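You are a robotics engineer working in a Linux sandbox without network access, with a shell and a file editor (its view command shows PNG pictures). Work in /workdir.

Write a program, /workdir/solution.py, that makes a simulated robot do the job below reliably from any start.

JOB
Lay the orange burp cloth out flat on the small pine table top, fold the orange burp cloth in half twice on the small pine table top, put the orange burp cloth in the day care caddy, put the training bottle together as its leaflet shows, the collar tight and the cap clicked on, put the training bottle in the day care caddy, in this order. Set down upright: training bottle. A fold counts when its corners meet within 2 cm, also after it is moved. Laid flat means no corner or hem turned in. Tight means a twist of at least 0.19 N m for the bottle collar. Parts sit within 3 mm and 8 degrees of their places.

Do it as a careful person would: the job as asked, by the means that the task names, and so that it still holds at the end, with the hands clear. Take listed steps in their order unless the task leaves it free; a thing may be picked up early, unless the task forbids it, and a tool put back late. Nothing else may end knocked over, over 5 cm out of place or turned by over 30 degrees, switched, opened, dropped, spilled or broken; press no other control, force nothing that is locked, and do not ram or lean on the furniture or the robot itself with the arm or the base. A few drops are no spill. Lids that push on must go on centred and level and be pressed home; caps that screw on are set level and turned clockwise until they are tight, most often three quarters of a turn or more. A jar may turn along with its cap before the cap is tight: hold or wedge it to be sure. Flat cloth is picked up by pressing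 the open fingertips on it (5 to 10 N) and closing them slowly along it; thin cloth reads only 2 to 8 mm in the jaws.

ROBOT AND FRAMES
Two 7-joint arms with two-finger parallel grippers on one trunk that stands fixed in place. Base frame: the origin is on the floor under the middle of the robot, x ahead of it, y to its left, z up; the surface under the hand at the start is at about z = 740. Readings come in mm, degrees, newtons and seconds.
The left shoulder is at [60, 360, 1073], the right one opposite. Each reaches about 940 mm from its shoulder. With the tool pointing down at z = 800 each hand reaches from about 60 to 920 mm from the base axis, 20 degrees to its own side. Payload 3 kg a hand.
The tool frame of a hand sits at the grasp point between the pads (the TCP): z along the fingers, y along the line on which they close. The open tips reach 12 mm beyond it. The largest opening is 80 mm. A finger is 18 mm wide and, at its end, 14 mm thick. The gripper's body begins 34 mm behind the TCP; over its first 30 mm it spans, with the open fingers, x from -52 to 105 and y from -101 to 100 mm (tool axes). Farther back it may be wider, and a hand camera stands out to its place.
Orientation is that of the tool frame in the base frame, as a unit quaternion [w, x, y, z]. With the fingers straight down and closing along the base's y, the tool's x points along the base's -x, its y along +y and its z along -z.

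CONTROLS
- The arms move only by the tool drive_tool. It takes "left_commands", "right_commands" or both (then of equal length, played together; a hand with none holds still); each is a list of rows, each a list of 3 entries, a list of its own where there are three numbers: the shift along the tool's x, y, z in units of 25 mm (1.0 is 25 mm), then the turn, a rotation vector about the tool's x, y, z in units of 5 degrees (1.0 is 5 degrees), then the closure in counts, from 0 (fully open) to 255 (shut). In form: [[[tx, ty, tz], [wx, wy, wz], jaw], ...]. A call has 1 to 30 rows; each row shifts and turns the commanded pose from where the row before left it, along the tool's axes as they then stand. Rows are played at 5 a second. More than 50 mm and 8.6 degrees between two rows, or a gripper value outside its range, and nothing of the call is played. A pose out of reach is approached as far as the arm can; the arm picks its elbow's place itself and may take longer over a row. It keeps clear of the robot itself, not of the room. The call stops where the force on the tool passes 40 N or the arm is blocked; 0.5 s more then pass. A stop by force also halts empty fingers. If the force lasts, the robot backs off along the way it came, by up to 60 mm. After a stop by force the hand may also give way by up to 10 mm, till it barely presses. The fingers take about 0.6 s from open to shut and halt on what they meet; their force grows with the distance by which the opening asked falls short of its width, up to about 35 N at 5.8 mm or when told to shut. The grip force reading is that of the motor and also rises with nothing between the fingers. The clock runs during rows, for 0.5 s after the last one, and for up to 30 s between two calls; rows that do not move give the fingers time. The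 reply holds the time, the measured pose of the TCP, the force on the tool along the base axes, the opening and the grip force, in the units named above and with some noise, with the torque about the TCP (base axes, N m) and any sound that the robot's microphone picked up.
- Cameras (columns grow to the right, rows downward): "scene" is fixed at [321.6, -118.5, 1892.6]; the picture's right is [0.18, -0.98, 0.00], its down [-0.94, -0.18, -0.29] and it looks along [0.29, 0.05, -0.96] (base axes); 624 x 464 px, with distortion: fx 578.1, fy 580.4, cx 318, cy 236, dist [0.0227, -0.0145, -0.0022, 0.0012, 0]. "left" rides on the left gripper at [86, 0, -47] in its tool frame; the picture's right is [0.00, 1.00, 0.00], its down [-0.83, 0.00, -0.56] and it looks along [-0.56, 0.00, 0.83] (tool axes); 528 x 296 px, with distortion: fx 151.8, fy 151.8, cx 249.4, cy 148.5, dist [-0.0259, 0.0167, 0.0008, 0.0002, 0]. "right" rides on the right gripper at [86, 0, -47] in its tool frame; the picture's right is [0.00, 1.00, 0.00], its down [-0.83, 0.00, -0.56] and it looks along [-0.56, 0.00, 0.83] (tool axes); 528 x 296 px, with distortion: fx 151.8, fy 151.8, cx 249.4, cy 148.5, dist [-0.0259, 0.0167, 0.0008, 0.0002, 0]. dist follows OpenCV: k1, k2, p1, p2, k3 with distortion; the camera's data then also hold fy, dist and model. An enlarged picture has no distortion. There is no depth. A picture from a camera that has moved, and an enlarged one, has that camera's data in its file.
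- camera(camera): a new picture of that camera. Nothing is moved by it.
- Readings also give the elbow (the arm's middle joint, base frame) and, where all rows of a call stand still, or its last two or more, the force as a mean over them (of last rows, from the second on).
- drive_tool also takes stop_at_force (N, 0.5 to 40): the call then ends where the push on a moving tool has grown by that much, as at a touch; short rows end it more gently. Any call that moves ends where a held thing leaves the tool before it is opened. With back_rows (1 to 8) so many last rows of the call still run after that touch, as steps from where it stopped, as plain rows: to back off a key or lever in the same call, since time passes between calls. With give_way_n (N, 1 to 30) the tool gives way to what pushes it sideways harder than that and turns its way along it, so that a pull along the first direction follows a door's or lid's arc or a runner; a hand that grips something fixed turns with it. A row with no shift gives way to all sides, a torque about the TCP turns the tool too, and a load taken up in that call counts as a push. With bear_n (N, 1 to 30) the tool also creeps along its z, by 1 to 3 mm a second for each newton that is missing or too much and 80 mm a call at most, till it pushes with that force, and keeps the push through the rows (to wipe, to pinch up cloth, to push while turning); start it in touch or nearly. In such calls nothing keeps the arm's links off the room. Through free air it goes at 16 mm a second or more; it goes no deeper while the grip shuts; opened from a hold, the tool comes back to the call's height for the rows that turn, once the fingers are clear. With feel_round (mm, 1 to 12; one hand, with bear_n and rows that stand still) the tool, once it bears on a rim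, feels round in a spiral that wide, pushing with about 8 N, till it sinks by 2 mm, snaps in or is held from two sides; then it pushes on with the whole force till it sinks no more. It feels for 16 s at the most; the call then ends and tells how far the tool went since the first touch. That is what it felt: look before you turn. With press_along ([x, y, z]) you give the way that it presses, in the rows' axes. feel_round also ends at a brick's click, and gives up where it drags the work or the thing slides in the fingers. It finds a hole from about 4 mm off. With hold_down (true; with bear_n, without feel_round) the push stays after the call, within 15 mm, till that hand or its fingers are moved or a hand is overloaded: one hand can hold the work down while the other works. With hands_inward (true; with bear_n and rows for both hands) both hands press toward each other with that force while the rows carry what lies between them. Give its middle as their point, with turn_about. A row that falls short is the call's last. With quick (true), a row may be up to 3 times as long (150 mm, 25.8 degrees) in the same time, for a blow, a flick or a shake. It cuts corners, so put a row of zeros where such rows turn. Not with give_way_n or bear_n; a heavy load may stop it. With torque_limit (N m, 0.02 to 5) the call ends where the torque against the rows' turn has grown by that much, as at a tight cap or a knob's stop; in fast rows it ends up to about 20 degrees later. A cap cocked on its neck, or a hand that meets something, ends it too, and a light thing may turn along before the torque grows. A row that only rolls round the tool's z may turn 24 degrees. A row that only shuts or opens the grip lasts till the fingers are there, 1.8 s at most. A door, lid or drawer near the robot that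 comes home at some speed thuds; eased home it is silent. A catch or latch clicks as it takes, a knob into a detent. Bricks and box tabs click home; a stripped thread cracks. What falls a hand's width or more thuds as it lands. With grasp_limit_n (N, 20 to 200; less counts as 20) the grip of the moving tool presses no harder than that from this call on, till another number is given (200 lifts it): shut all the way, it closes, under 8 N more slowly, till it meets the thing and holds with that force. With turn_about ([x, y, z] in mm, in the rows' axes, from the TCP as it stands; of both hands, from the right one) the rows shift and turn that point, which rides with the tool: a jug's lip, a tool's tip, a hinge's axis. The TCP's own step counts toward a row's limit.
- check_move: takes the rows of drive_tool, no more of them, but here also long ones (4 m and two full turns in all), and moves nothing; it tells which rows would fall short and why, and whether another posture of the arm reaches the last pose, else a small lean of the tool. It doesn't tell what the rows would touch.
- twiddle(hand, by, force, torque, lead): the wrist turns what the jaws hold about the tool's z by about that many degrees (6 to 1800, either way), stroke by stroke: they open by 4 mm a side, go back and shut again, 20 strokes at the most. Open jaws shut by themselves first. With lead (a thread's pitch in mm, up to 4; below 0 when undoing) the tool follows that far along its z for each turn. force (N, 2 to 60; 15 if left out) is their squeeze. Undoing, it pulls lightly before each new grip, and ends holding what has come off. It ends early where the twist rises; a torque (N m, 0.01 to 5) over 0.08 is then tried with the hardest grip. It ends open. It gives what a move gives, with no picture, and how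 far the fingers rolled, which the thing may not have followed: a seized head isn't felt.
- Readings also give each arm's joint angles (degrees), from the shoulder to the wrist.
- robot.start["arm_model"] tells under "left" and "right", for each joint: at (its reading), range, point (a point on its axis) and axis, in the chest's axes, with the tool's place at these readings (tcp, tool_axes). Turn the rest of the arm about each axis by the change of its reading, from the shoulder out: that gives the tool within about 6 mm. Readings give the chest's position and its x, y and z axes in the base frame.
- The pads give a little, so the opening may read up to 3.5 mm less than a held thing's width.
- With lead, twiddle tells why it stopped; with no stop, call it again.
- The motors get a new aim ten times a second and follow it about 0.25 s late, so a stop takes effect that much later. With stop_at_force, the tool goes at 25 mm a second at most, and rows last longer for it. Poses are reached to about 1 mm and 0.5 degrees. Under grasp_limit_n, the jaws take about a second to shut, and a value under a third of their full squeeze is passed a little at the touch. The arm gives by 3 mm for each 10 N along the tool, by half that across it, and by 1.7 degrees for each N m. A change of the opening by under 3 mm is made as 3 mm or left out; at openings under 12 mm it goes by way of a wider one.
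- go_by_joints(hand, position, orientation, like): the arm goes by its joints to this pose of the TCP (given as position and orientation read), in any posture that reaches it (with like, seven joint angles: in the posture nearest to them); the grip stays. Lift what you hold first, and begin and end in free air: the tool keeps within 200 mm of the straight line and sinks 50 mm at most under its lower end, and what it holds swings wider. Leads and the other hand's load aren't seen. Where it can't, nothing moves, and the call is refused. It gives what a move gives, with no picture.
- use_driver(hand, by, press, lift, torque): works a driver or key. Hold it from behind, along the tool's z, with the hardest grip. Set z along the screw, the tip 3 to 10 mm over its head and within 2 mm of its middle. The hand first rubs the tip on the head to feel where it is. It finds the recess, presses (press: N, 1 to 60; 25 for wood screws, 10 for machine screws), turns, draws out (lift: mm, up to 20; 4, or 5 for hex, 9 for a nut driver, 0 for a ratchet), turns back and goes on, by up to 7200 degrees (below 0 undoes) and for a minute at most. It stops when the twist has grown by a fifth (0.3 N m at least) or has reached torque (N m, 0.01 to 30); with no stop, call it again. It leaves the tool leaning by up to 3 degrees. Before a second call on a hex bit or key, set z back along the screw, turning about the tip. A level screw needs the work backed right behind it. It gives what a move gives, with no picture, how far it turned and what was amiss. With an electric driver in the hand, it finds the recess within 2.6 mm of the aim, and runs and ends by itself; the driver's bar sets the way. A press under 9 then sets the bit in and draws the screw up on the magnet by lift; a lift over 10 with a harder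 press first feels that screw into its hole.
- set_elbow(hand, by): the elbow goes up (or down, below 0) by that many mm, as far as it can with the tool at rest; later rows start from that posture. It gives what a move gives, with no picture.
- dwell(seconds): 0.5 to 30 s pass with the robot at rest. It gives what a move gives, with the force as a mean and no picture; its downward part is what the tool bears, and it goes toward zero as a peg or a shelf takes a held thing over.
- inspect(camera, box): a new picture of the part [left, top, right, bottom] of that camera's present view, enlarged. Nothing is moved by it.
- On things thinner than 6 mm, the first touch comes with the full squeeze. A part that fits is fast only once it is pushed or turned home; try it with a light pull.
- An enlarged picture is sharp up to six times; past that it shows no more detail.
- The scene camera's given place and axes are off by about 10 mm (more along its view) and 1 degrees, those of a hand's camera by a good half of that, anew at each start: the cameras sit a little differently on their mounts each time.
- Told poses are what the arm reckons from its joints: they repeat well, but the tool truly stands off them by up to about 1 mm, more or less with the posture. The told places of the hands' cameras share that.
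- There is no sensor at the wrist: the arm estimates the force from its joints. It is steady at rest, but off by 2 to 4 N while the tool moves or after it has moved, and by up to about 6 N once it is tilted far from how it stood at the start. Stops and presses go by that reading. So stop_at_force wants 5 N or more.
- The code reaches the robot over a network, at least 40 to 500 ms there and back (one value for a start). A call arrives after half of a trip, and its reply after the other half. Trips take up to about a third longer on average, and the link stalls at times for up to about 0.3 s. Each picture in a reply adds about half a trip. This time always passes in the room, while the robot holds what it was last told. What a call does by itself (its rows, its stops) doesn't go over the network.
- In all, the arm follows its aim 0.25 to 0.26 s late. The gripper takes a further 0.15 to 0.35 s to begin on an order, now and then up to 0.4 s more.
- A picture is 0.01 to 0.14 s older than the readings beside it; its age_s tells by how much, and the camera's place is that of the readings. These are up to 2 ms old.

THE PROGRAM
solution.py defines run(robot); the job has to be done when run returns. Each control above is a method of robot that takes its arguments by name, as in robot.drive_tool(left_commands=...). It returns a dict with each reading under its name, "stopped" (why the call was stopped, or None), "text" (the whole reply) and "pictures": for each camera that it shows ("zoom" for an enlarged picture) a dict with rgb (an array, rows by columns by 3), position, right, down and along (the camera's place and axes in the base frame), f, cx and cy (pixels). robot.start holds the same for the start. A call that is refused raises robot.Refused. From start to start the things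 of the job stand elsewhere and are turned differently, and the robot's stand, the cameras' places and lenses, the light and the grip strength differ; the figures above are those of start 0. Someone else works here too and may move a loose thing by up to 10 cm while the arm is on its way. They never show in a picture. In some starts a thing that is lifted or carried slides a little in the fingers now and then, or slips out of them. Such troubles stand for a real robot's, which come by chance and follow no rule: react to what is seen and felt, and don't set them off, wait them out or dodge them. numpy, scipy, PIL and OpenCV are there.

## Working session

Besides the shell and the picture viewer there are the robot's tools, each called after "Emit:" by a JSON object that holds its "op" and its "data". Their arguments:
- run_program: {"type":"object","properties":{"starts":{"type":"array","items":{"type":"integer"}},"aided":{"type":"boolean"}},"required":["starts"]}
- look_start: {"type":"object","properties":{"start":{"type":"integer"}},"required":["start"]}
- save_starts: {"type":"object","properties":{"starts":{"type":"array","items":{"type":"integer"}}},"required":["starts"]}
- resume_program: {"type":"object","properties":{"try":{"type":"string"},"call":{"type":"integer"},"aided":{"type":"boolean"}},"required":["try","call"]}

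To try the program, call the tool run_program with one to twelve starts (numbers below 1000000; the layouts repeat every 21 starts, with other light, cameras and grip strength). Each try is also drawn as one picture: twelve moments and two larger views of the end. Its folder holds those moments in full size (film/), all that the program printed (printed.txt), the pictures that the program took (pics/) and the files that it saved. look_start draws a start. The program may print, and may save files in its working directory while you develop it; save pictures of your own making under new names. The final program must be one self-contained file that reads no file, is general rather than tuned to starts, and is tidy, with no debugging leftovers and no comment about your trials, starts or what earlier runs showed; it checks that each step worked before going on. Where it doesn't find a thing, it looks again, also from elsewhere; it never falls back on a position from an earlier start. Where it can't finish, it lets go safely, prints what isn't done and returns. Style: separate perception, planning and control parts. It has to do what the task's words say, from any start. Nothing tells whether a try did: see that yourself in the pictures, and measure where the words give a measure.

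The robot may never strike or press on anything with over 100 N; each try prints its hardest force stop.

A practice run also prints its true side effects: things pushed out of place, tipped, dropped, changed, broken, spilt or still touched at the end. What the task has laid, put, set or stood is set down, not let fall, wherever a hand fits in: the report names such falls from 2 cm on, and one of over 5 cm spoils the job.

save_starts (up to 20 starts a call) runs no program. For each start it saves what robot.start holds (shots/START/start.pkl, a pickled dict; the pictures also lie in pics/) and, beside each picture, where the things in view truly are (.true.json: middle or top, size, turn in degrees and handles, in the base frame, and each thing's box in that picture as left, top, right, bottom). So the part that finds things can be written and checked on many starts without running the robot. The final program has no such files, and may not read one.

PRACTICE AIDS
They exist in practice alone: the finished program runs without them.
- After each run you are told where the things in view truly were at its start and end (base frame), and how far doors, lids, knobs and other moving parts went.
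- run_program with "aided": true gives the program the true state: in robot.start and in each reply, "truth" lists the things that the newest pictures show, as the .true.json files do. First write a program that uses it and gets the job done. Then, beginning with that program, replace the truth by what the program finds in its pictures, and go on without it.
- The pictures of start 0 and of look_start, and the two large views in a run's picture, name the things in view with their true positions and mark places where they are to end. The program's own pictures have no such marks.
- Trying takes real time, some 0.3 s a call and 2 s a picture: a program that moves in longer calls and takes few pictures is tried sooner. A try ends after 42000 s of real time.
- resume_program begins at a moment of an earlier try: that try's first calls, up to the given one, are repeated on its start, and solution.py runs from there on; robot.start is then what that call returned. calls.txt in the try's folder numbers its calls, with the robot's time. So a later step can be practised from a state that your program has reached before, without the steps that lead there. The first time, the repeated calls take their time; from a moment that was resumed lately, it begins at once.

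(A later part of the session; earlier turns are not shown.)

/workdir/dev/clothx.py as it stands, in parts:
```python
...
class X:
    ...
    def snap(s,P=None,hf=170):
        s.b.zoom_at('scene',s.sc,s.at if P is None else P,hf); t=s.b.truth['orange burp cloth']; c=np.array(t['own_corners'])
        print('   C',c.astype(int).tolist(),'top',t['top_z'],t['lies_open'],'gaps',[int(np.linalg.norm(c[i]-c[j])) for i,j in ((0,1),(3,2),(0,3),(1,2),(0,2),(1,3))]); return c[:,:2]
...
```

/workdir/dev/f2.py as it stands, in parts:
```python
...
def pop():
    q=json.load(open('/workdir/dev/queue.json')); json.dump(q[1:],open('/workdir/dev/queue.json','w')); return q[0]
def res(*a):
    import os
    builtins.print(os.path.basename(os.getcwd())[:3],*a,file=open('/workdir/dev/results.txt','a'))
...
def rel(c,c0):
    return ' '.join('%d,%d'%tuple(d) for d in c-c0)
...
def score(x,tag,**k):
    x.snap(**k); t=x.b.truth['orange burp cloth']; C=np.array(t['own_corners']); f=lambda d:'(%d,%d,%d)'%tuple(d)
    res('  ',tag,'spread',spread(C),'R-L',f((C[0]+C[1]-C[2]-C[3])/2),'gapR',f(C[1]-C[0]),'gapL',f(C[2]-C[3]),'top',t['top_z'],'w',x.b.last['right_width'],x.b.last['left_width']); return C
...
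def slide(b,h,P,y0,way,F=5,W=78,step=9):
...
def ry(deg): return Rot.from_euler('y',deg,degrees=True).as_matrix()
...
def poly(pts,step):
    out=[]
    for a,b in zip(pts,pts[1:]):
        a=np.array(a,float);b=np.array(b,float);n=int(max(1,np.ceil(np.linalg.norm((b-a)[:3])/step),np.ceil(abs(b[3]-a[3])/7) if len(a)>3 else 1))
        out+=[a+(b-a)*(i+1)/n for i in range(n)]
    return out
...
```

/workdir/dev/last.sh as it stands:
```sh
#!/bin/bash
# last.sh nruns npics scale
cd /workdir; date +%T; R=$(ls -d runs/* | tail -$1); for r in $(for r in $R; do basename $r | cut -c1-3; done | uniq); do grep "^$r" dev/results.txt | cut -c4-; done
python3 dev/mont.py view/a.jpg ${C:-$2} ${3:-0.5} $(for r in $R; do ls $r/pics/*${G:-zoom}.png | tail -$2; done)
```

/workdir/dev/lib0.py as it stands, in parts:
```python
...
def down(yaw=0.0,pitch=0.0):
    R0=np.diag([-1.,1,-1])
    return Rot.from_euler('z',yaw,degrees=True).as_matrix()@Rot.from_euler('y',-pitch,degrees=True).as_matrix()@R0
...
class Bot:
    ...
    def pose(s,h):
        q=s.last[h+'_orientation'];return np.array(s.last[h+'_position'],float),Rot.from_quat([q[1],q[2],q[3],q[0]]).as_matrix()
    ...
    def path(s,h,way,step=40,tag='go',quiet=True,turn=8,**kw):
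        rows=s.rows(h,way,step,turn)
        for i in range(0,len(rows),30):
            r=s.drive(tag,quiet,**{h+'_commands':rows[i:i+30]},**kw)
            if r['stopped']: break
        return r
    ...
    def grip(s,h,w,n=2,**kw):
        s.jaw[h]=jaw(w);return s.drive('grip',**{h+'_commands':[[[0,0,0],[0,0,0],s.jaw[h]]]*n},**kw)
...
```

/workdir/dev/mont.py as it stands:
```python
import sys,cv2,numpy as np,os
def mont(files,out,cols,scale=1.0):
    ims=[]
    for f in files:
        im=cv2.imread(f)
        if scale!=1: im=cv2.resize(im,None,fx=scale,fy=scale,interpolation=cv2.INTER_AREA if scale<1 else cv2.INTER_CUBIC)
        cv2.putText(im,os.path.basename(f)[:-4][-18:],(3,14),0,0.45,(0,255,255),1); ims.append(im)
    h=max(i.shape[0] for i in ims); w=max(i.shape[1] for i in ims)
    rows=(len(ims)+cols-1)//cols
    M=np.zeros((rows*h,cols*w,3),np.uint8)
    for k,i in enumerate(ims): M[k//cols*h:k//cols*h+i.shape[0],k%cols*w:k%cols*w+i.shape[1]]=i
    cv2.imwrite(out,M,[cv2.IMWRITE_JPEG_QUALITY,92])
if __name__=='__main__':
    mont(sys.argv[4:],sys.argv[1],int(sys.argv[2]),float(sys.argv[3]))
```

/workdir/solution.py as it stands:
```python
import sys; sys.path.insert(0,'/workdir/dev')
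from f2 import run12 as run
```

```bash
cd /workdir; dev/last.sh 3 5 0.45
```

```text
22:30:44
 {}
    grip w 3.1 c2,c3-tip [[-25, -40, 3], [-30, -52, 26]] c0 moved [-9.  0.] top 777.0
    end w 2.8 c2,c3-tip [[-21, -40, 13], [-2, -58, 36]] c0 moved [-5.  0.] top 789.0
    fold spread 22 R-L (-19,-3,-3) gapR (2,3,0) gapL (-2,14,1) top 756.0 w 50.1 14.0
    ridge spread 16 R-L (-8,-4,-4) gapR (2,3,0) gapL (-3,14,3) top 761.0 w 2.5 14.0
    caddy spread 112 R-L (-58,-2,-1) gapR (-99,-12,0) gapL (9,2,0) top 842.0 w 25.5 14.0
 {'shift': 7, 'phi1': 8}
   overhang [20. 21.]
    grip w 2.2 c2,c3-tip [[-18, -52, 12], [-21, -58, 13]] c0 moved [-1.  1.] top 768.0
    end w 2.2 c2,c3-tip [[5, -53, 19], [15, -60, 20]] c0 moved [4. 2.] top 772.0
    fold spread 9 R-L (1,0,-3) gapR (2,3,0) gapL (-4,9,0) top 757.0 w 50.4 14.0
    ridge spread 23 R-L (12,4,-3) gapR (2,3,-1) gapL (-20,-1,-1) top 782.0 w 2.2 14.0
    caddy spread 24 R-L (-4,0,-3) gapR (-22,-2,0) gapL (-18,-1,0) top 785.0 w 26.3 14.0
 {'shift': -7}
   overhang [22. 24.]
    grip w 2.2 c2,c3-tip [[-22, -51, -11], [-28, -49, -12]] c0 moved [-5.  0.] top 766.0
    end w 2.2 c2,c3-tip [[-23, -57, -7], [-22, -55, 1]] c0 moved [11.  1.] top 769.0
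    fold spread 59 R-L (20,1,-13) gapR (2,2,0) gapL (-59,6,9) top 774.0 w 50.4 14.0
    ridge spread 73 R-L (35,-1,-11) gapR (2,3,-1) gapL (-72,1,9) top 773.0 w 2.5 14.0
    caddy spread 10 R-L (-3,-1,-3) gapR (-2,10,-1) gapL (-8,4,1) top 780.0 w 26.3 14.0
```

View /workdir/view/a.jpg

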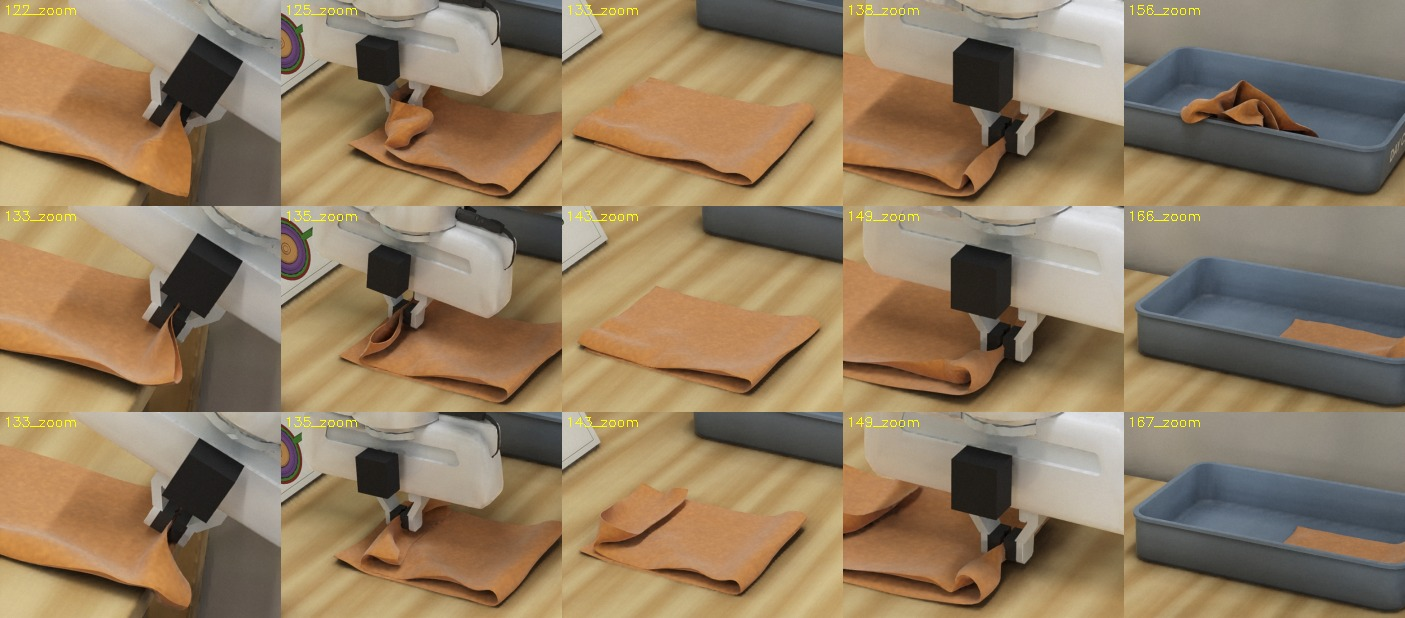

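```bash
cd /workdir; head -6 runs/068*/log.txt | cut -c1-200; cat >> dev/f2.py <<'E'
RR=lambda t: ry(-t)@down(90)
def at(T,t,w=0): return (np.array(T,float)-12*RR(t)[:,2]+w/2*(ry(-t)@[1,0,0]),RR(t))
def scoop(b,xe,y,phi,path,W=80):
    h='right'; b.jaw[h]=jaw(W)
    b.go(h,*at([xe+path[0][0],y,820],phi,W)); b.go(h,*at([xe+path[0][0],y,740],phi,W),20); b.cam(h); b.path(h,[at([xe+dx,y,z],phi,W) for dx,z in path],7,quiet=False)
    T=np.array([xe+path[-1][0],y,path[-1][1]]); ws=list(np.linspace(W,0,9)[1:])
    b.multi({h:[at(T,phi,w) for w in [W]*2+ws]},ws+[0,0]); return T
def run13(robot):
    o=dict(du=58,phi=25,phi1=0,H=52,H2=35,z1=12,short=22,op=50,fw=48,over=18,carry=1,over2=35,path=[(-36,723),(-26,716),(-9,711),(-6,735),(-3,744),(3,745)]); o.update(e:=pop()); res(e)
    x=X(robot); b=x.b; h='right'; c=x.snap(); b.jaw={'left':255,'right':0}; xe=405
    P=c.mean(0)+[-100,62]; slide(b,h,P,0,[(P+[25,0],0),(P+[xe-o['over']-c[2:,0].mean(),0],0)],step=4); c=x.snap(); res('  overhang',xe-c[2:,0],np.array(b.truth['orange burp cloth']['own_corners'])[2:,2])
    A=(c[2]+c[3])/2; B=(c[0]+c[1])/2; phi=o['phi']
    def C(tag,**k):
        x.snap(**k); t=b.truth['orange burp cloth']; C=np.array(t['own_corners']); tip=b.pose(h)[0]+12*b.pose(h)[1][:,2]
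        res('  ',tag,'w',b.last['right_width'],'c2,c3-tip',(C[2:]-tip).round().astype(int).tolist(),'c0 moved',(C[0,:2]-c[0]).round(),'top',t['top_z']); return C
    T=scoop(b,xe,A[1]+o['du'],phi,o['path']); C('grip',P=T,hf=70)
    E=np.array([B[0]-o['short'],B[1]+o['du']+3,744+o['z1']]); H=o['H']
    pts=[[*T,phi],[*(T+[15,0,H*.6]),phi*.4],[*(T+[60,0,H]),-8],[*(T+[130,0,H]),-15],[*(E+[-50,0,o['H2']-o['z1']]),o['phi1']],[*E,o['phi1']]]
    def go(p): b.multi({h:[at(q[:3],q[3]) for q in poly(p,16)]})
    go(pts); C('end',P=E-[40,0,0],hf=100); b.cam(h)
    b.grip(h,o['op'],n=2,quiet=True); b.cam(h)
    b.rel(h,[o['fw'],0,0],7); b.rel(h,[0,0,100],30); b.go(h,[560,-400,1000],down(90)); c=score(x,'fold',P=E-[80,0,0],hf=100)
    if not o['carry']: return
    K=np.array(b.truth['orange burp cloth']['corners'])[:,:2]; K=K[np.argsort(K[:,0])]; rm=K[:2].mean(0)
    P=rm+[110,0]; slide(b,h,P,0,[(P+[xe-o['over2']-rm[0],0],0)],step=10)
    T=scoop(b,xe,rm[1],phi,[(-55,730),(-26,716),(-9,711),(-6,735),(-3,744)]); score(x,'ridge',P=T,hf=70)
    go([[*T,phi],[*(T+[10,0,60]),10],[*(T+[70,0,140]),0],[*(T+[130,0,190]),0],[*(T+[140,0,260]),0]])
    y=-395; near=454; hem=near+25+186
    b.go(h,[hem+15,y,1015],None,25); b.go(h,[hem+15,y,925],None,20)
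    for dx,z in ((-15,885),(-130,800),(-150,774)): b.go(h,[hem+dx,y,z],None,14)
    b.grip(h,36,n=1,quiet=True); b.rel(h,[-22,0,8],5); b.rel(h,[0,0,150],30); b.cam('right'); b.go(h,[500,-100,1100]); score(x,'caddy',P=[600,y,770],hf=130)
E
sed -i 's/run12/run13/' solution.py; echo '[{},{"over":14},{"over":24}]' > dev/queue.json
```

```text
   C [[747, -150, 742], [750, -146, 741], [380, -126, 730], [378, -134, 734]] top 758.0 0.51 gaps [5, 9, 369, 370, 367, 372]
[136.6/11] touch right [564.1, -70.9, 754.1] F=[-0.8, -0.1, -0.9] w=78.1 g=0.0 ['stopped in row 10 (right hand): the force on the tool changed by as mu']
[137.7/14] multi right [564.4, -70.8, 753.7] F=[-2.6, -1.1, 8.2] w=78.4 g=0.5 
[138.7/17] multi right [557.5, -70.8, 753.9] F=[2.7, -0.6, 4.9] w=78.1 g=0.0 
   C [[743, -147, 742], [746, -144, 741], [383, -129, 718], [381, -137, 720]] top 755.0 0.51 gaps [4, 8, 362, 364, 361, 365]
[148.1/32] go right [435.8, -74.5, 771.5] F=[-2.1, 1.7, -2.2] w=78.1 g=0.0 
```

Emit:
{"op": "resume_program", "data": {"try": "059_start15", "call": 86, "aided": true}}

```text
start 15: the program ran to its end; ended at 224 s after 53 calls; force stops 0; side effects: none; picture: runs/069_start15/film.png
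truly, at the start (base frame, mm): orange burp cloth middle [606.0, -102.0, 751.0], its own corners [[505.0, -196.0, 741.0], [737.0, -275.0, 746.0], [709.0, -6.0, 741.0], [475.0, 71.0, 742.0]], 59% lying open; small pine table top top [760.0, -82.0, 740.0], turned 90.0 degrees; day caddy top [620.0, -395.0, 744.0], turned -90.0 degrees; training bottle middle [621.0, 231.0, 789.0], turned 8.0 degrees; name band middle [774.0, 111.0, 749.0], turned 20.0 degrees; handle ring middle [487.0, 285.0, 757.0], turned -90.0 degrees; air vent middle [473.0, 146.0, 751.0], turned 128.0 degrees; bottle nipple middle [608.0, 148.0, 758.0], turned 151.0 degrees; bottle collar middle [636.0, 323.0, 752.0], turned -114.0 degrees; travel cap middle [807.0, 231.0, 761.0], turned -62.0 degrees; day care caddy middle [620.0, -395.0, 770.0], turned -90.0 degrees; lemon bar middle [550.0, 483.0, 754.0], turned -89.0 degrees; chocolate chip blondie middle [660.0, 483.0, 754.0], turned -93.0 degrees; small baking sheet middle [605.0, 520.0, 746.0], turned -90.0 degrees; fudge brownie middle [550.0, 558.0, 754.0], turned -87.0 degrees; raspberry bar middle [660.0, 558.0, 754.0], turned -91.0 degrees
truly, at the end (base frame, mm): orange burp cloth middle [546.0, -369.0, 760.0], its own corners [[574.0, -429.0, 746.0], [566.0, -426.0, 745.0], [574.0, -424.0, 747.0], [576.0, -427.0, 746.0]], 16% lying open; small pine table top top [760.0, -82.0, 740.0], turned 90.0 degrees; training bottle middle [621.0, 231.0, 789.0], turned 8.0 degrees; name band middle [776.0, 112.0, 749.0], turned 19.0 degrees; handle ring middle [487.0, 285.0, 757.0], turned -90.0 degrees; air vent middle [473.0, 146.0, 751.0], turned 128.0 degrees; bottle nipple middle [608.0, 148.0, 758.0], turned 151.0 degrees; bottle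 collar middle [636.0, 323.0, 752.0], turned -114.0 degrees; travel cap middle [807.0, 231.0, 761.0], turned -62.0 degrees
```

Emit:
{"op": "resume_program", "data": {"try": "059_start15", "call": 86, "aided": true}}

```text
start 15: the program ran to its end; ended at 225 s after 53 calls; force stops 0; side effects: none; picture: runs/070_start15/film.png
truly, at the start (base frame, mm): orange burp cloth middle [606.0, -102.0, 751.0], its own corners [[505.0, -196.0, 741.0], [737.0, -275.0, 746.0], [709.0, -6.0, 741.0], [475.0, 71.0, 742.0]], 59% lying open; small pine table top top [760.0, -82.0, 740.0], turned 90.0 degrees; day caddy top [620.0, -395.0, 744.0], turned -90.0 degrees; training bottle middle [621.0, 231.0, 789.0], turned 8.0 degrees; name band middle [774.0, 111.0, 749.0], turned 20.0 degrees; handle ring middle [487.0, 285.0, 757.0], turned -90.0 degrees; air vent middle [473.0, 146.0, 751.0], turned 128.0 degrees; bottle nipple middle [608.0, 148.0, 758.0], turned 151.0 degrees; bottle collar middle [636.0, 323.0, 752.0], turned -114.0 degrees; travel cap middle [807.0, 231.0, 761.0], turned -62.0 degrees; day care caddy middle [620.0, -395.0, 770.0], turned -90.0 degrees; lemon bar middle [550.0, 483.0, 754.0], turned -89.0 degrees; chocolate chip blondie middle [660.0, 483.0, 754.0], turned -93.0 degrees; small baking sheet middle [605.0, 520.0, 746.0], turned -90.0 degrees; fudge brownie middle [550.0, 558.0, 754.0], turned -87.0 degrees; raspberry bar middle [660.0, 558.0, 754.0], turned -91.0 degrees
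truly, at the end (base frame, mm): orange burp cloth middle [540.0, -366.0, 756.0], its own corners [[631.0, -418.0, 745.0], [507.0, -395.0, 745.0], [613.0, -433.0, 747.0], [623.0, -432.0, 747.0]], 23% lying open; small pine table top top [760.0, -82.0, 740.0], turned 90.0 degrees; training bottle middle [621.0, 231.0, 789.0], turned 8.0 degrees; name band middle [776.0, 112.0, 749.0], turned 19.0 degrees; handle ring middle [487.0, 285.0, 757.0], turned -90.0 degrees; air vent middle [473.0, 146.0, 751.0], turned 128.0 degrees; bottle nipple middle [608.0, 148.0, 758.0], turned 151.0 degrees; bottle collar middle [636.0, 323.0, 752.0], turned -114.0 degrees; travel cap middle [807.0, 231.0, 761.0], turned -62.0 degrees
```

Emit:
{"op": "resume_program", "data": {"try": "059_start15", "call": 86, "aided": true}}

```text
start 15: the program ran to its end; ended at 225 s after 53 calls; force stops 0; side effects: none; picture: runs/071_start15/film.png
truly, at the start (base frame, mm): orange burp cloth middle [606.0, -102.0, 751.0], its own corners [[505.0, -196.0, 741.0], [737.0, -275.0, 746.0], [709.0, -6.0, 741.0], [475.0, 71.0, 742.0]], 59% lying open; small pine table top top [760.0, -82.0, 740.0], turned 90.0 degrees; day caddy top [620.0, -395.0, 744.0], turned -90.0 degrees; training bottle middle [621.0, 231.0, 789.0], turned 8.0 degrees; name band middle [774.0, 111.0, 749.0], turned 20.0 degrees; handle ring middle [487.0, 285.0, 757.0], turned -90.0 degrees; air vent middle [473.0, 146.0, 751.0], turned 128.0 degrees; bottle nipple middle [608.0, 148.0, 758.0], turned 151.0 degrees; bottle collar middle [636.0, 323.0, 752.0], turned -114.0 degrees; travel cap middle [807.0, 231.0, 761.0], turned -62.0 degrees; day care caddy middle [620.0, -395.0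, 770.0], turned -90.0 degrees; lemon bar middle [550.0, 483.0, 754.0], turned -89.0 degrees; chocolate chip blondie middle [660.0, 483.0, 754.0], turned -93.0 degrees; small baking sheet middle [605.0, 520.0, 746.0], turned -90.0 degrees; fudge brownie middle [550.0, 558.0, 754.0], turned -87.0 degrees; raspberry bar middle [660.0, 558.0, 754.0], turned -91.0 degrees
truly, at the end (base frame, mm): orange burp cloth middle [563.0, -365.0, 759.0], its own corners [[580.0, -422.0, 745.0], [567.0, -413.0, 744.0], [591.0, -425.0, 745.0], [604.0, -428.0, 746.0]], 17% lying open; small pine table top top [760.0, -82.0, 740.0], turned 90.0 degrees; training bottle middle [621.0, 231.0, 789.0], turned 8.0 degrees; name band middle [776.0, 112.0, 749.0], turned 19.0 degrees; handle ring middle [487.0, 285.0, 757.0], turned -90.0 degrees; air vent middle [473.0, 146.0, 751.0], turned 128.0 degrees; bottle nipple middle [608.0, 148.0, 758.0], turned 151.0 degrees; bottle collar middle [636.0, 323.0, 752.0], turned -114.0 degrees; travel cap middle [807.0, 231.0, 761.0], turned -62.0 degrees
```

```bash
cd /workdir; dev/last.sh 3 5 0.45
```

```text
22:45:32
 {}
   overhang [18. 19.] [735. 739.]
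    grip w 2.2 c2,c3-tip [[-21, -53, 12], [-23, -59, 13]] c0 moved [-5.  0.] top 767.0
    end w 2.2 c2,c3-tip [[8, -54, 19], [12, -63, 20]] c0 moved [-6.  0.] top 774.0
    fold spread 12 R-L (-9,0,-3) gapR (2,3,0) gapL (-4,9,0) top 757.0 w 50.4 14.0
    ridge spread 9 R-L (0,2,-4) gapR (2,3,0) gapL (-5,8,0) top 778.0 w 5.0 14.0
    caddy spread 10 R-L (-5,-2,-1) gapR (-8,3,-1) gapL (-2,3,1) top 785.0 w 35.8 14.0
 {'over': 14}
   overhang [15. 14.] [741. 740.]
    grip w 2.2 c2,c3-tip [[-18, -52, 11], [-21, -58, 11]] c0 moved [-2.  0.] top 766.0
    end w 2.2 c2,c3-tip [[14, -52, 18], [19, -59, 19]] c0 moved [14.  3.] top 772.0
    fold spread 11 R-L (6,-2,-2) gapR (-1,1,-1) gapL (-4,9,0) top 756.0 w 50.4 14.0
    ridge spread 16 R-L (11,0,-2) gapR (-1,1,-1) gapL (-9,6,0) top 777.0 w 5.6 14.0
    caddy spread 126 R-L (-49,26,-2) gapR (-124,23,0) gapL (-10,-1,0) top 784.0 w 36.1 14.0
 {'over': 24}
   overhang [22. 24.] [733. 738.]
    grip w 2.2 c2,c3-tip [[-22, -52, 20], [-25, -60, 17]] c0 moved [-3. -1.] top 772.0
    end w 2.2 c2,c3-tip [[5, -53, 26], [13, -61, 28]] c0 moved [1. 0.] top 785.0
    fold spread 16 R-L (-11,0,-3) gapR (2,3,0) gapL (-7,8,0) top 759.0 w 50.4 14.0
    ridge spread 15 R-L (-4,3,-3) gapR (2,3,0) gapL (-15,3,2) top 779.0 w 4.5 14.0
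    caddy spread 39 R-L (-24,9,-1) gapR (-13,9,-1) gapL (-13,3,-1) top 793.0 w 36.4 14.0
```

View /workdir/view/a.jpg

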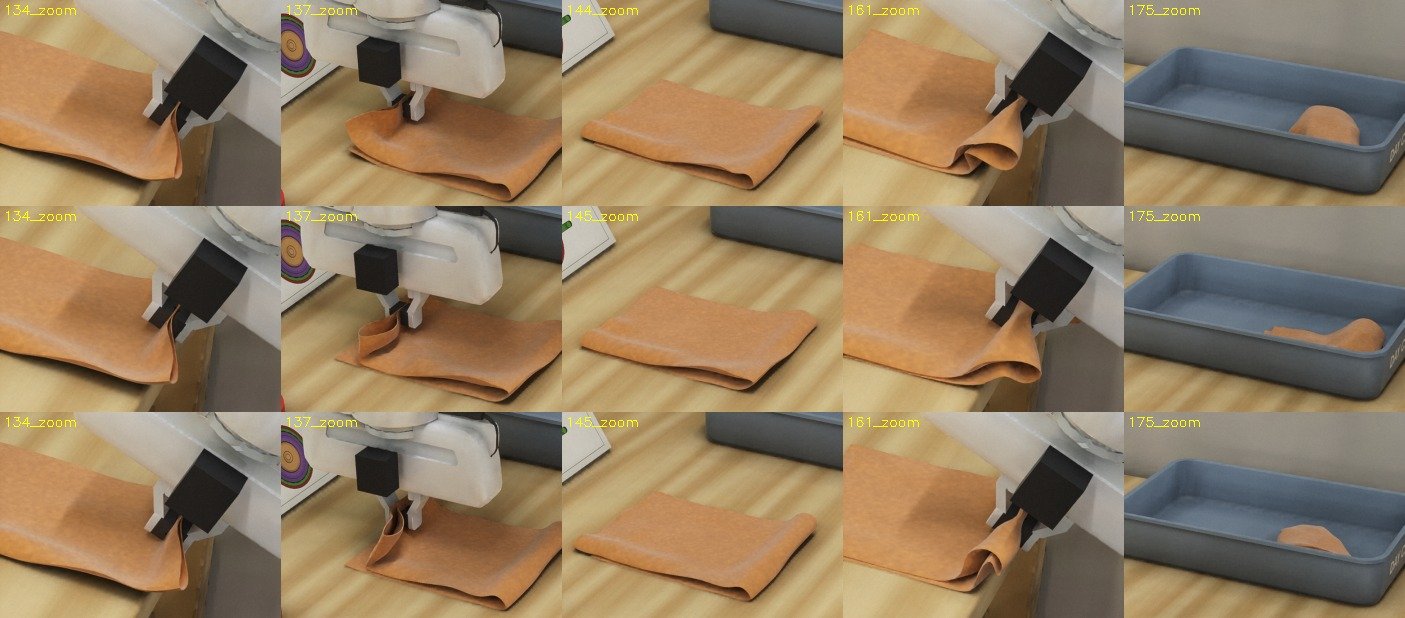

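```bash
cd /workdir; ls; ls dev; cat dev/lib0.py
```

```text
dev
pics
runs
shots
solution.py
start0
view
__pycache__
clothx.py
f2.py
last.sh
layouts.py
lib0.py
mont.py
queue.json
quiet.txt
results.txt
show.sh
import numpy as np, cv2, time, pickle
from scipy.spatial.transform import Rotation as Rot
np.set_printoptions(precision=2,suppress=True,linewidth=200)
def down(yaw=0.0,pitch=0.0):
    R0=np.diag([-1.,1,-1])
    return Rot.from_euler('z',yaw,degrees=True).as_matrix()@Rot.from_euler('y',-pitch,degrees=True).as_matrix()@R0
def jaw(w): return float(np.clip(255*(1-w/80.0),0,255))
def project(pic,P):
    P=np.atleast_2d(P)-pic['position']
    x=P@pic['right'];y=P@pic['down'];z=P@pic['along']
    x=x/z;y=y/z
    if 'dist' in pic:
        k1,k2,p1,p2,k3=pic['dist'];r=x*x+y*y;g=1+k1*r+k2*r*r+k3*r**3
        x,y=x*g+2*p1*x*y+p2*(r+2*x*x),y*g+p1*(r+2*y*y)+2*p2*x*y
    return np.stack([pic['f']*x+pic['cx'],pic.get('fy',pic['f'])*y+pic['cy']],1)
class Bot:
    def __init__(s,robot):
        s.r=robot;s.last=dict(robot.start);s.jaw={h:(0 if s.last[h+'_width']>79 else 255) for h in('left','right')};s.truth={};s.upd(robot.start);s.t0=time.time()
    def upd(s,r):
        s.last.update(r)
        for t in r.get('truth',[]) or []: s.truth[t['name']]=t
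        return r
    def pose(s,h):
        q=s.last[h+'_orientation'];return np.array(s.last[h+'_position'],float),Rot.from_quat([q[1],q[2],q[3],q[0]]).as_matrix()
    def rows(s,h,way,step=40,turn=8,n=None):
        p,R=s.pose(h);rows=[]
        for P,Q in way:
            P=p if P is None else np.array(P,float);Q=R if Q is None else Q
            w=Rot.from_matrix(R.T@Q).as_rotvec()
            k=n or max(1,int(np.ceil(np.linalg.norm(P-p)/step)),int(np.ceil(np.degrees(np.linalg.norm(w))/turn)))
            d=(P-p)/k;dR=Rot.from_rotvec(w/k).as_matrix()
            for i in range(k):
                rows.append([(R.T@d/25).tolist(),(np.degrees(w/k)/5).tolist(),s.jaw[h]]);R=R@dR
            p=P
        return rows
    def drive(s,tag='',quiet=False,**kw):
        r=s.upd(s.r.drive_tool(**kw))
        if not quiet or r['stopped']:
            for h in('left','right'):
                if h+'_commands' in kw: s.show(h,tag,r)
        return r
    def show(s,h,tag,r):
        extra=[l for l in r['text'].split('\n') if not l.startswith(('left_','right_','time','chest','left joints','right joints'))]
        print(f"[{r.get('time')} /{time.time()-s.t0:.0f}] {tag} {h} p={r[h+'_position']} F={r[h+'_force']} T={r[h+'_ft_torque']} w={r[h+'_width']} g={r[h+'_grasp_force']} {extra or ''}",flush=True)
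    def go(s,h,P=None,Q=None,step=40,tag='go',quiet=True,turn=8,**kw):
        return s.path(h,[(P,Q)],step,tag,quiet,turn,**kw)
    def path(s,h,way,step=40,tag='go',quiet=True,turn=8,**kw):
        rows=s.rows(h,way,step,turn)
        for i in range(0,len(rows),30):
            r=s.drive(tag,quiet,**{h+'_commands':rows[i:i+30]},**kw)
            if r['stopped']: break
        return r
    def rel(s,h,d,step=40,**kw): return s.go(h,s.pose(h)[0]+np.array(d,float),None,step,**kw)
    def grip(s,h,w,n=2,**kw):
        s.jaw[h]=jaw(w);return s.drive('grip',**{h+'_commands':[[[0,0,0],[0,0,0],s.jaw[h]]]*n},**kw)
    def both(s,L,R,step=40,tag='both',quiet=True,**kw):
        for (a,b) in zip(L,R):
            n=max(len(s.rows('left',[a],step)),len(s.rows('right',[b],step)))
            l=s.rows('left',[a],n=n);r=s.rows('right',[b],n=n)
            for i in range(0,n,30):
                o=s.drive(tag,quiet,left_commands=l[i:i+30],right_commands=r[i:i+30],**kw)
                if o['stopped']: return o
        return o
    def cam(s,c):
        r=s.upd(s.r.camera(camera=c));return r['pictures'][c]
    def zoom(s,c,box):
        r=s.upd(s.r.inspect(camera=c,box=[int(round(b)) for b in box]));return r['pictures']['zoom']
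    def zoom_at(s,c,pic,P,half):
        u,v=project(pic,P)[0];z=(np.array(P)-pic['position'])@pic['along'];H,W=pic['rgb'].shape[:2]
        hv=pic['f']*half/z;hu=hv*W/H
        return s.zoom(c,[max(0,u-hu),max(0,v-hv),min(W,u+hu),min(H,v+hv)])
    def tell(s,*names):
        for n in names:
            t=s.truth.get(n);print('   TRUTH',{k:v for k,v in t.items() if k not in('box','corners')} if t else (n,None),flush=True)
    def cloth(s):
        t=s.truth['orange burp cloth'];c=np.array(t['own_corners'])
        print('   CLOTH',c.astype(int).tolist(),'top',t['top_z'],'open',t['lies_open'],'sides',np.linalg.norm(c-np.roll(c,-1,0),axis=1).round(),'diag',np.linalg.norm(c[:2]-c[2:],axis=1).round(),{k:v for k,v in t.items() if k not in('own_corners','corners','top_z','lies_open','name','centre','box')},flush=True);return c
def unit(v): v=np.array(v,float);return v/np.linalg.norm(v)
def _multi(s,ways,jaws=None,tag='multi',quiet=True,**kw):
    """ways: hand -> list of (P,R), one per row"""
    rows={}
    for h,way in ways.items():
        p,R=s.pose(h);out=[]
        for i,(P,Q) in enumerate(way):
            P=p if P is None else np.array(P,float);Q=R if Q is None else Q
            if jaws is not None: s.jaw[h]=jaw(jaws[i])
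            out.append([(R.T@(P-p)/25).tolist(),(np.degrees(Rot.from_matrix(R.T@Q).as_rotvec())/5).tolist(),s.jaw[h]]);p,R=P,Q
        rows[h]=out
    n=len(out)
    for i in range(0,n,30):
        r=s.drive(tag,quiet,**{h+'_commands':v[i:i+30] for h,v in rows.items()},**kw)
        if r['stopped']: break
    return r
Bot.multi=_multi
import builtins
_log=None
def print(*a,flush=True,**k):
    global _log
    if _log is None: _log=open('log.txt','a')
    builtins.print(*a,file=_log,flush=True)
def _show(s,h,tag,r):
    extra=[l[:70] for l in r['text'].split('\n') if not l.startswith(('left_','right_','time','chest','left joints','right joints','stops so far'))]
    print(f"[{r.get('time')}/{time.time()-s.t0:.0f}] {tag} {h} {r[h+'_position']} F={r[h+'_force']} w={r[h+'_width']} g={r[h+'_grasp_force']} {extra or ''}")
Bot.show=_show
def _touch(s,hs,z0,extra=2.5):
    for h in hs:
        s.go(h,[*s.pose(h)[0][:2],z0],None,15)
        s.drive('touch',**{h+'_commands':[[[0,0,1.5/25],[0,0,0],s.jaw[h]]]*16},stop_at_force=5)
    s.drive('press',**{h+'_commands':[[[0,0,extra/25],[0,0,0],s.jaw[h]]]+[[[0,0,0],[0,0,0],s.jaw[h]]]*2 for h in hs})
Bot.touch=_touch
def _pinch(s,hs,W,z0=760,extra=2.5,dw=8):
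    s.touch(hs,z0,extra)
    ws=list(np.arange(W-dw,9,-dw))+[0]
    for w in ws:
        for h in hs: s.jaw[h]=jaw(w)
        s.drive('shut%d'%w,quiet=w>0,**{h+'_commands':[[[0,0,0],[0,0,0],s.jaw[h]]] for h in hs})
Bot.pinch=_pinch
def _pinch2(s,hs,W,F=7,dw=4,z0=760):
    for h in hs:
        s.go(h,[*s.pose(h)[0][:2],z0],None,10)
        s.drive('touch',**{h+'_commands':[[[0,0,1.5/25],[0,0,0],s.jaw[h]]]*20},stop_at_force=5)
    s.multi({h:[(None,None)]*3 for h in hs},bear_n=F,quiet=False)
    ws=list(np.arange(W-dw,5,-dw))+[0]
    for k in range(3):
        r=s.multi({h:[(None,None)]*len(ws) for h in hs},ws,quiet=False,bear_n=F)
        if not r['stopped']: break
        w=max(s.last[h+'_width'] for h in hs); ws=[x for x in ws if x<w-3] or [0]
Bot.pinch2=_pinch2
SH={'left':np.array([60,360,1073.]),'right':np.array([60,-360,1073.])}
def stretch(h,P,R):
    z=R[:,2];w=np.array(P)-207*z-SH[h];r=w-(w@z)*z
    return np.linalg.norm(w-88*unit(r))
def lean(h,Ps,R,lim=703):
    far=max(Ps,key=lambda P:stretch(h,P,R)); r=unit([*(np.array(far)-SH[h])[:2],0]); ax=np.cross(r,[0,0,1])
    for a in range(0,26):
        Q=Rot.from_rotvec(np.radians(a)*ax).as_matrix()@R
        if all(stretch(h,P,Q)<lim for P in Ps): break
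    print('lean',a); return Q
def _drag(s,moves,z0=765,up=120,F=5):
    """moves: hand->(from,to,yaw)"""
    hs=list(moves)
    for h in hs: s.jaw[h]=255
    for z in (900,790): s.many({h:([*moves[h][0],z],down(moves[h][2])) for h in hs})
    s.touch(hs,z0,1.5)
    p={h:s.pose(h)[0] for h in hs}; n=int(max(3,max(np.linalg.norm(moves[h][1]-p[h][:2]) for h in hs)/6))
    s.multi({h:[(p[h]+(np.array([*moves[h][1],p[h][2]])-p[h])*(i+1)/n,None) for i in range(n)] for h in hs},quiet=False,bear_n=F)
    s.many({h:(s.pose(h)[0]+[0,0,up],None) for h in hs})
def _many(s,goal,step=40,**kw):
    if len(goal)==2: return s.both([goal['left']],[goal['right']],step,**kw)
    for h,(P,Q) in goal.items(): return s.go(h,P,Q,step,**kw)
Bot.drag=_drag;Bot.many=_many
def lay(top,dirn,L,z1,brush=60,n=16,run=1.15):
    """from hanging: list of points; top = TCP at which the hem just touches"""
    d=np.array([*dirn,0.]);top=np.array(top,float);H=top[2]-z1
    W=[top+[0,0,12]+d*0]+[top+[0,0,12]+(d*brush-[0,0,24])*(i+1)/5 for i in range(5)]
    a=W[-1]; H=a[2]-z1
    return W+[a+(d*H*run-np.array([0,0,H]))*(i+1)/n for i in range(n)]
def _pinch3(s,hs,W,F=12,w1=34,up=1.5,dw=9,z0=762):
    for h in hs:
        s.go(h,[*s.pose(h)[0][:2],z0],None,10)
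        s.drive('touch',quiet=True,**{h+'_commands':[[[0,0,1.5/25],[0,0,0],s.jaw[h]]]*20},stop_at_force=5)
    s.multi({h:[(None,None)]*3 for h in hs},bear_n=F,quiet=False)
    ws=list(np.linspace(W,w1,int(round((W-w1)/dw))+1)[1:])
    for k in range(3):
        r=s.multi({h:[(None,None)]*len(ws) for h in hs},ws,quiet=False,bear_n=F)
        if not r['stopped']: break
        w=max(s.last[h+'_width'] for h in hs); ws=[x for x in ws if x<w-3]
        if not ws: break
    z={h:s.pose(h)[0][2] for h in hs}
    for k in range(8):
        need={h:(0.6*F if k==0 else z[h]+up-s.pose(h)[0][2]) for h in hs}
        need={h:d for h,d in need.items() if d>0.4}
        if not need: break
        s.drive('ease',**{h+'_commands':[[[0,0,-d/25],[0,0,0],s.jaw[h]]] for h,d in need.items()})
    for k in range(3):
        r=s.multi({h:[(None,None)]*2 for h in hs},[0,0],quiet=False)
        if not r['stopped']: break
Bot.pinch3=_pinch3
def tip(R,d,deg):
    """lean the hand forward along horizontal d (fingers trail)"""
    return Rot.from_rotvec(np.radians(deg)*np.cross([0,0,1],[*d,0])).as_matrix()@R
```

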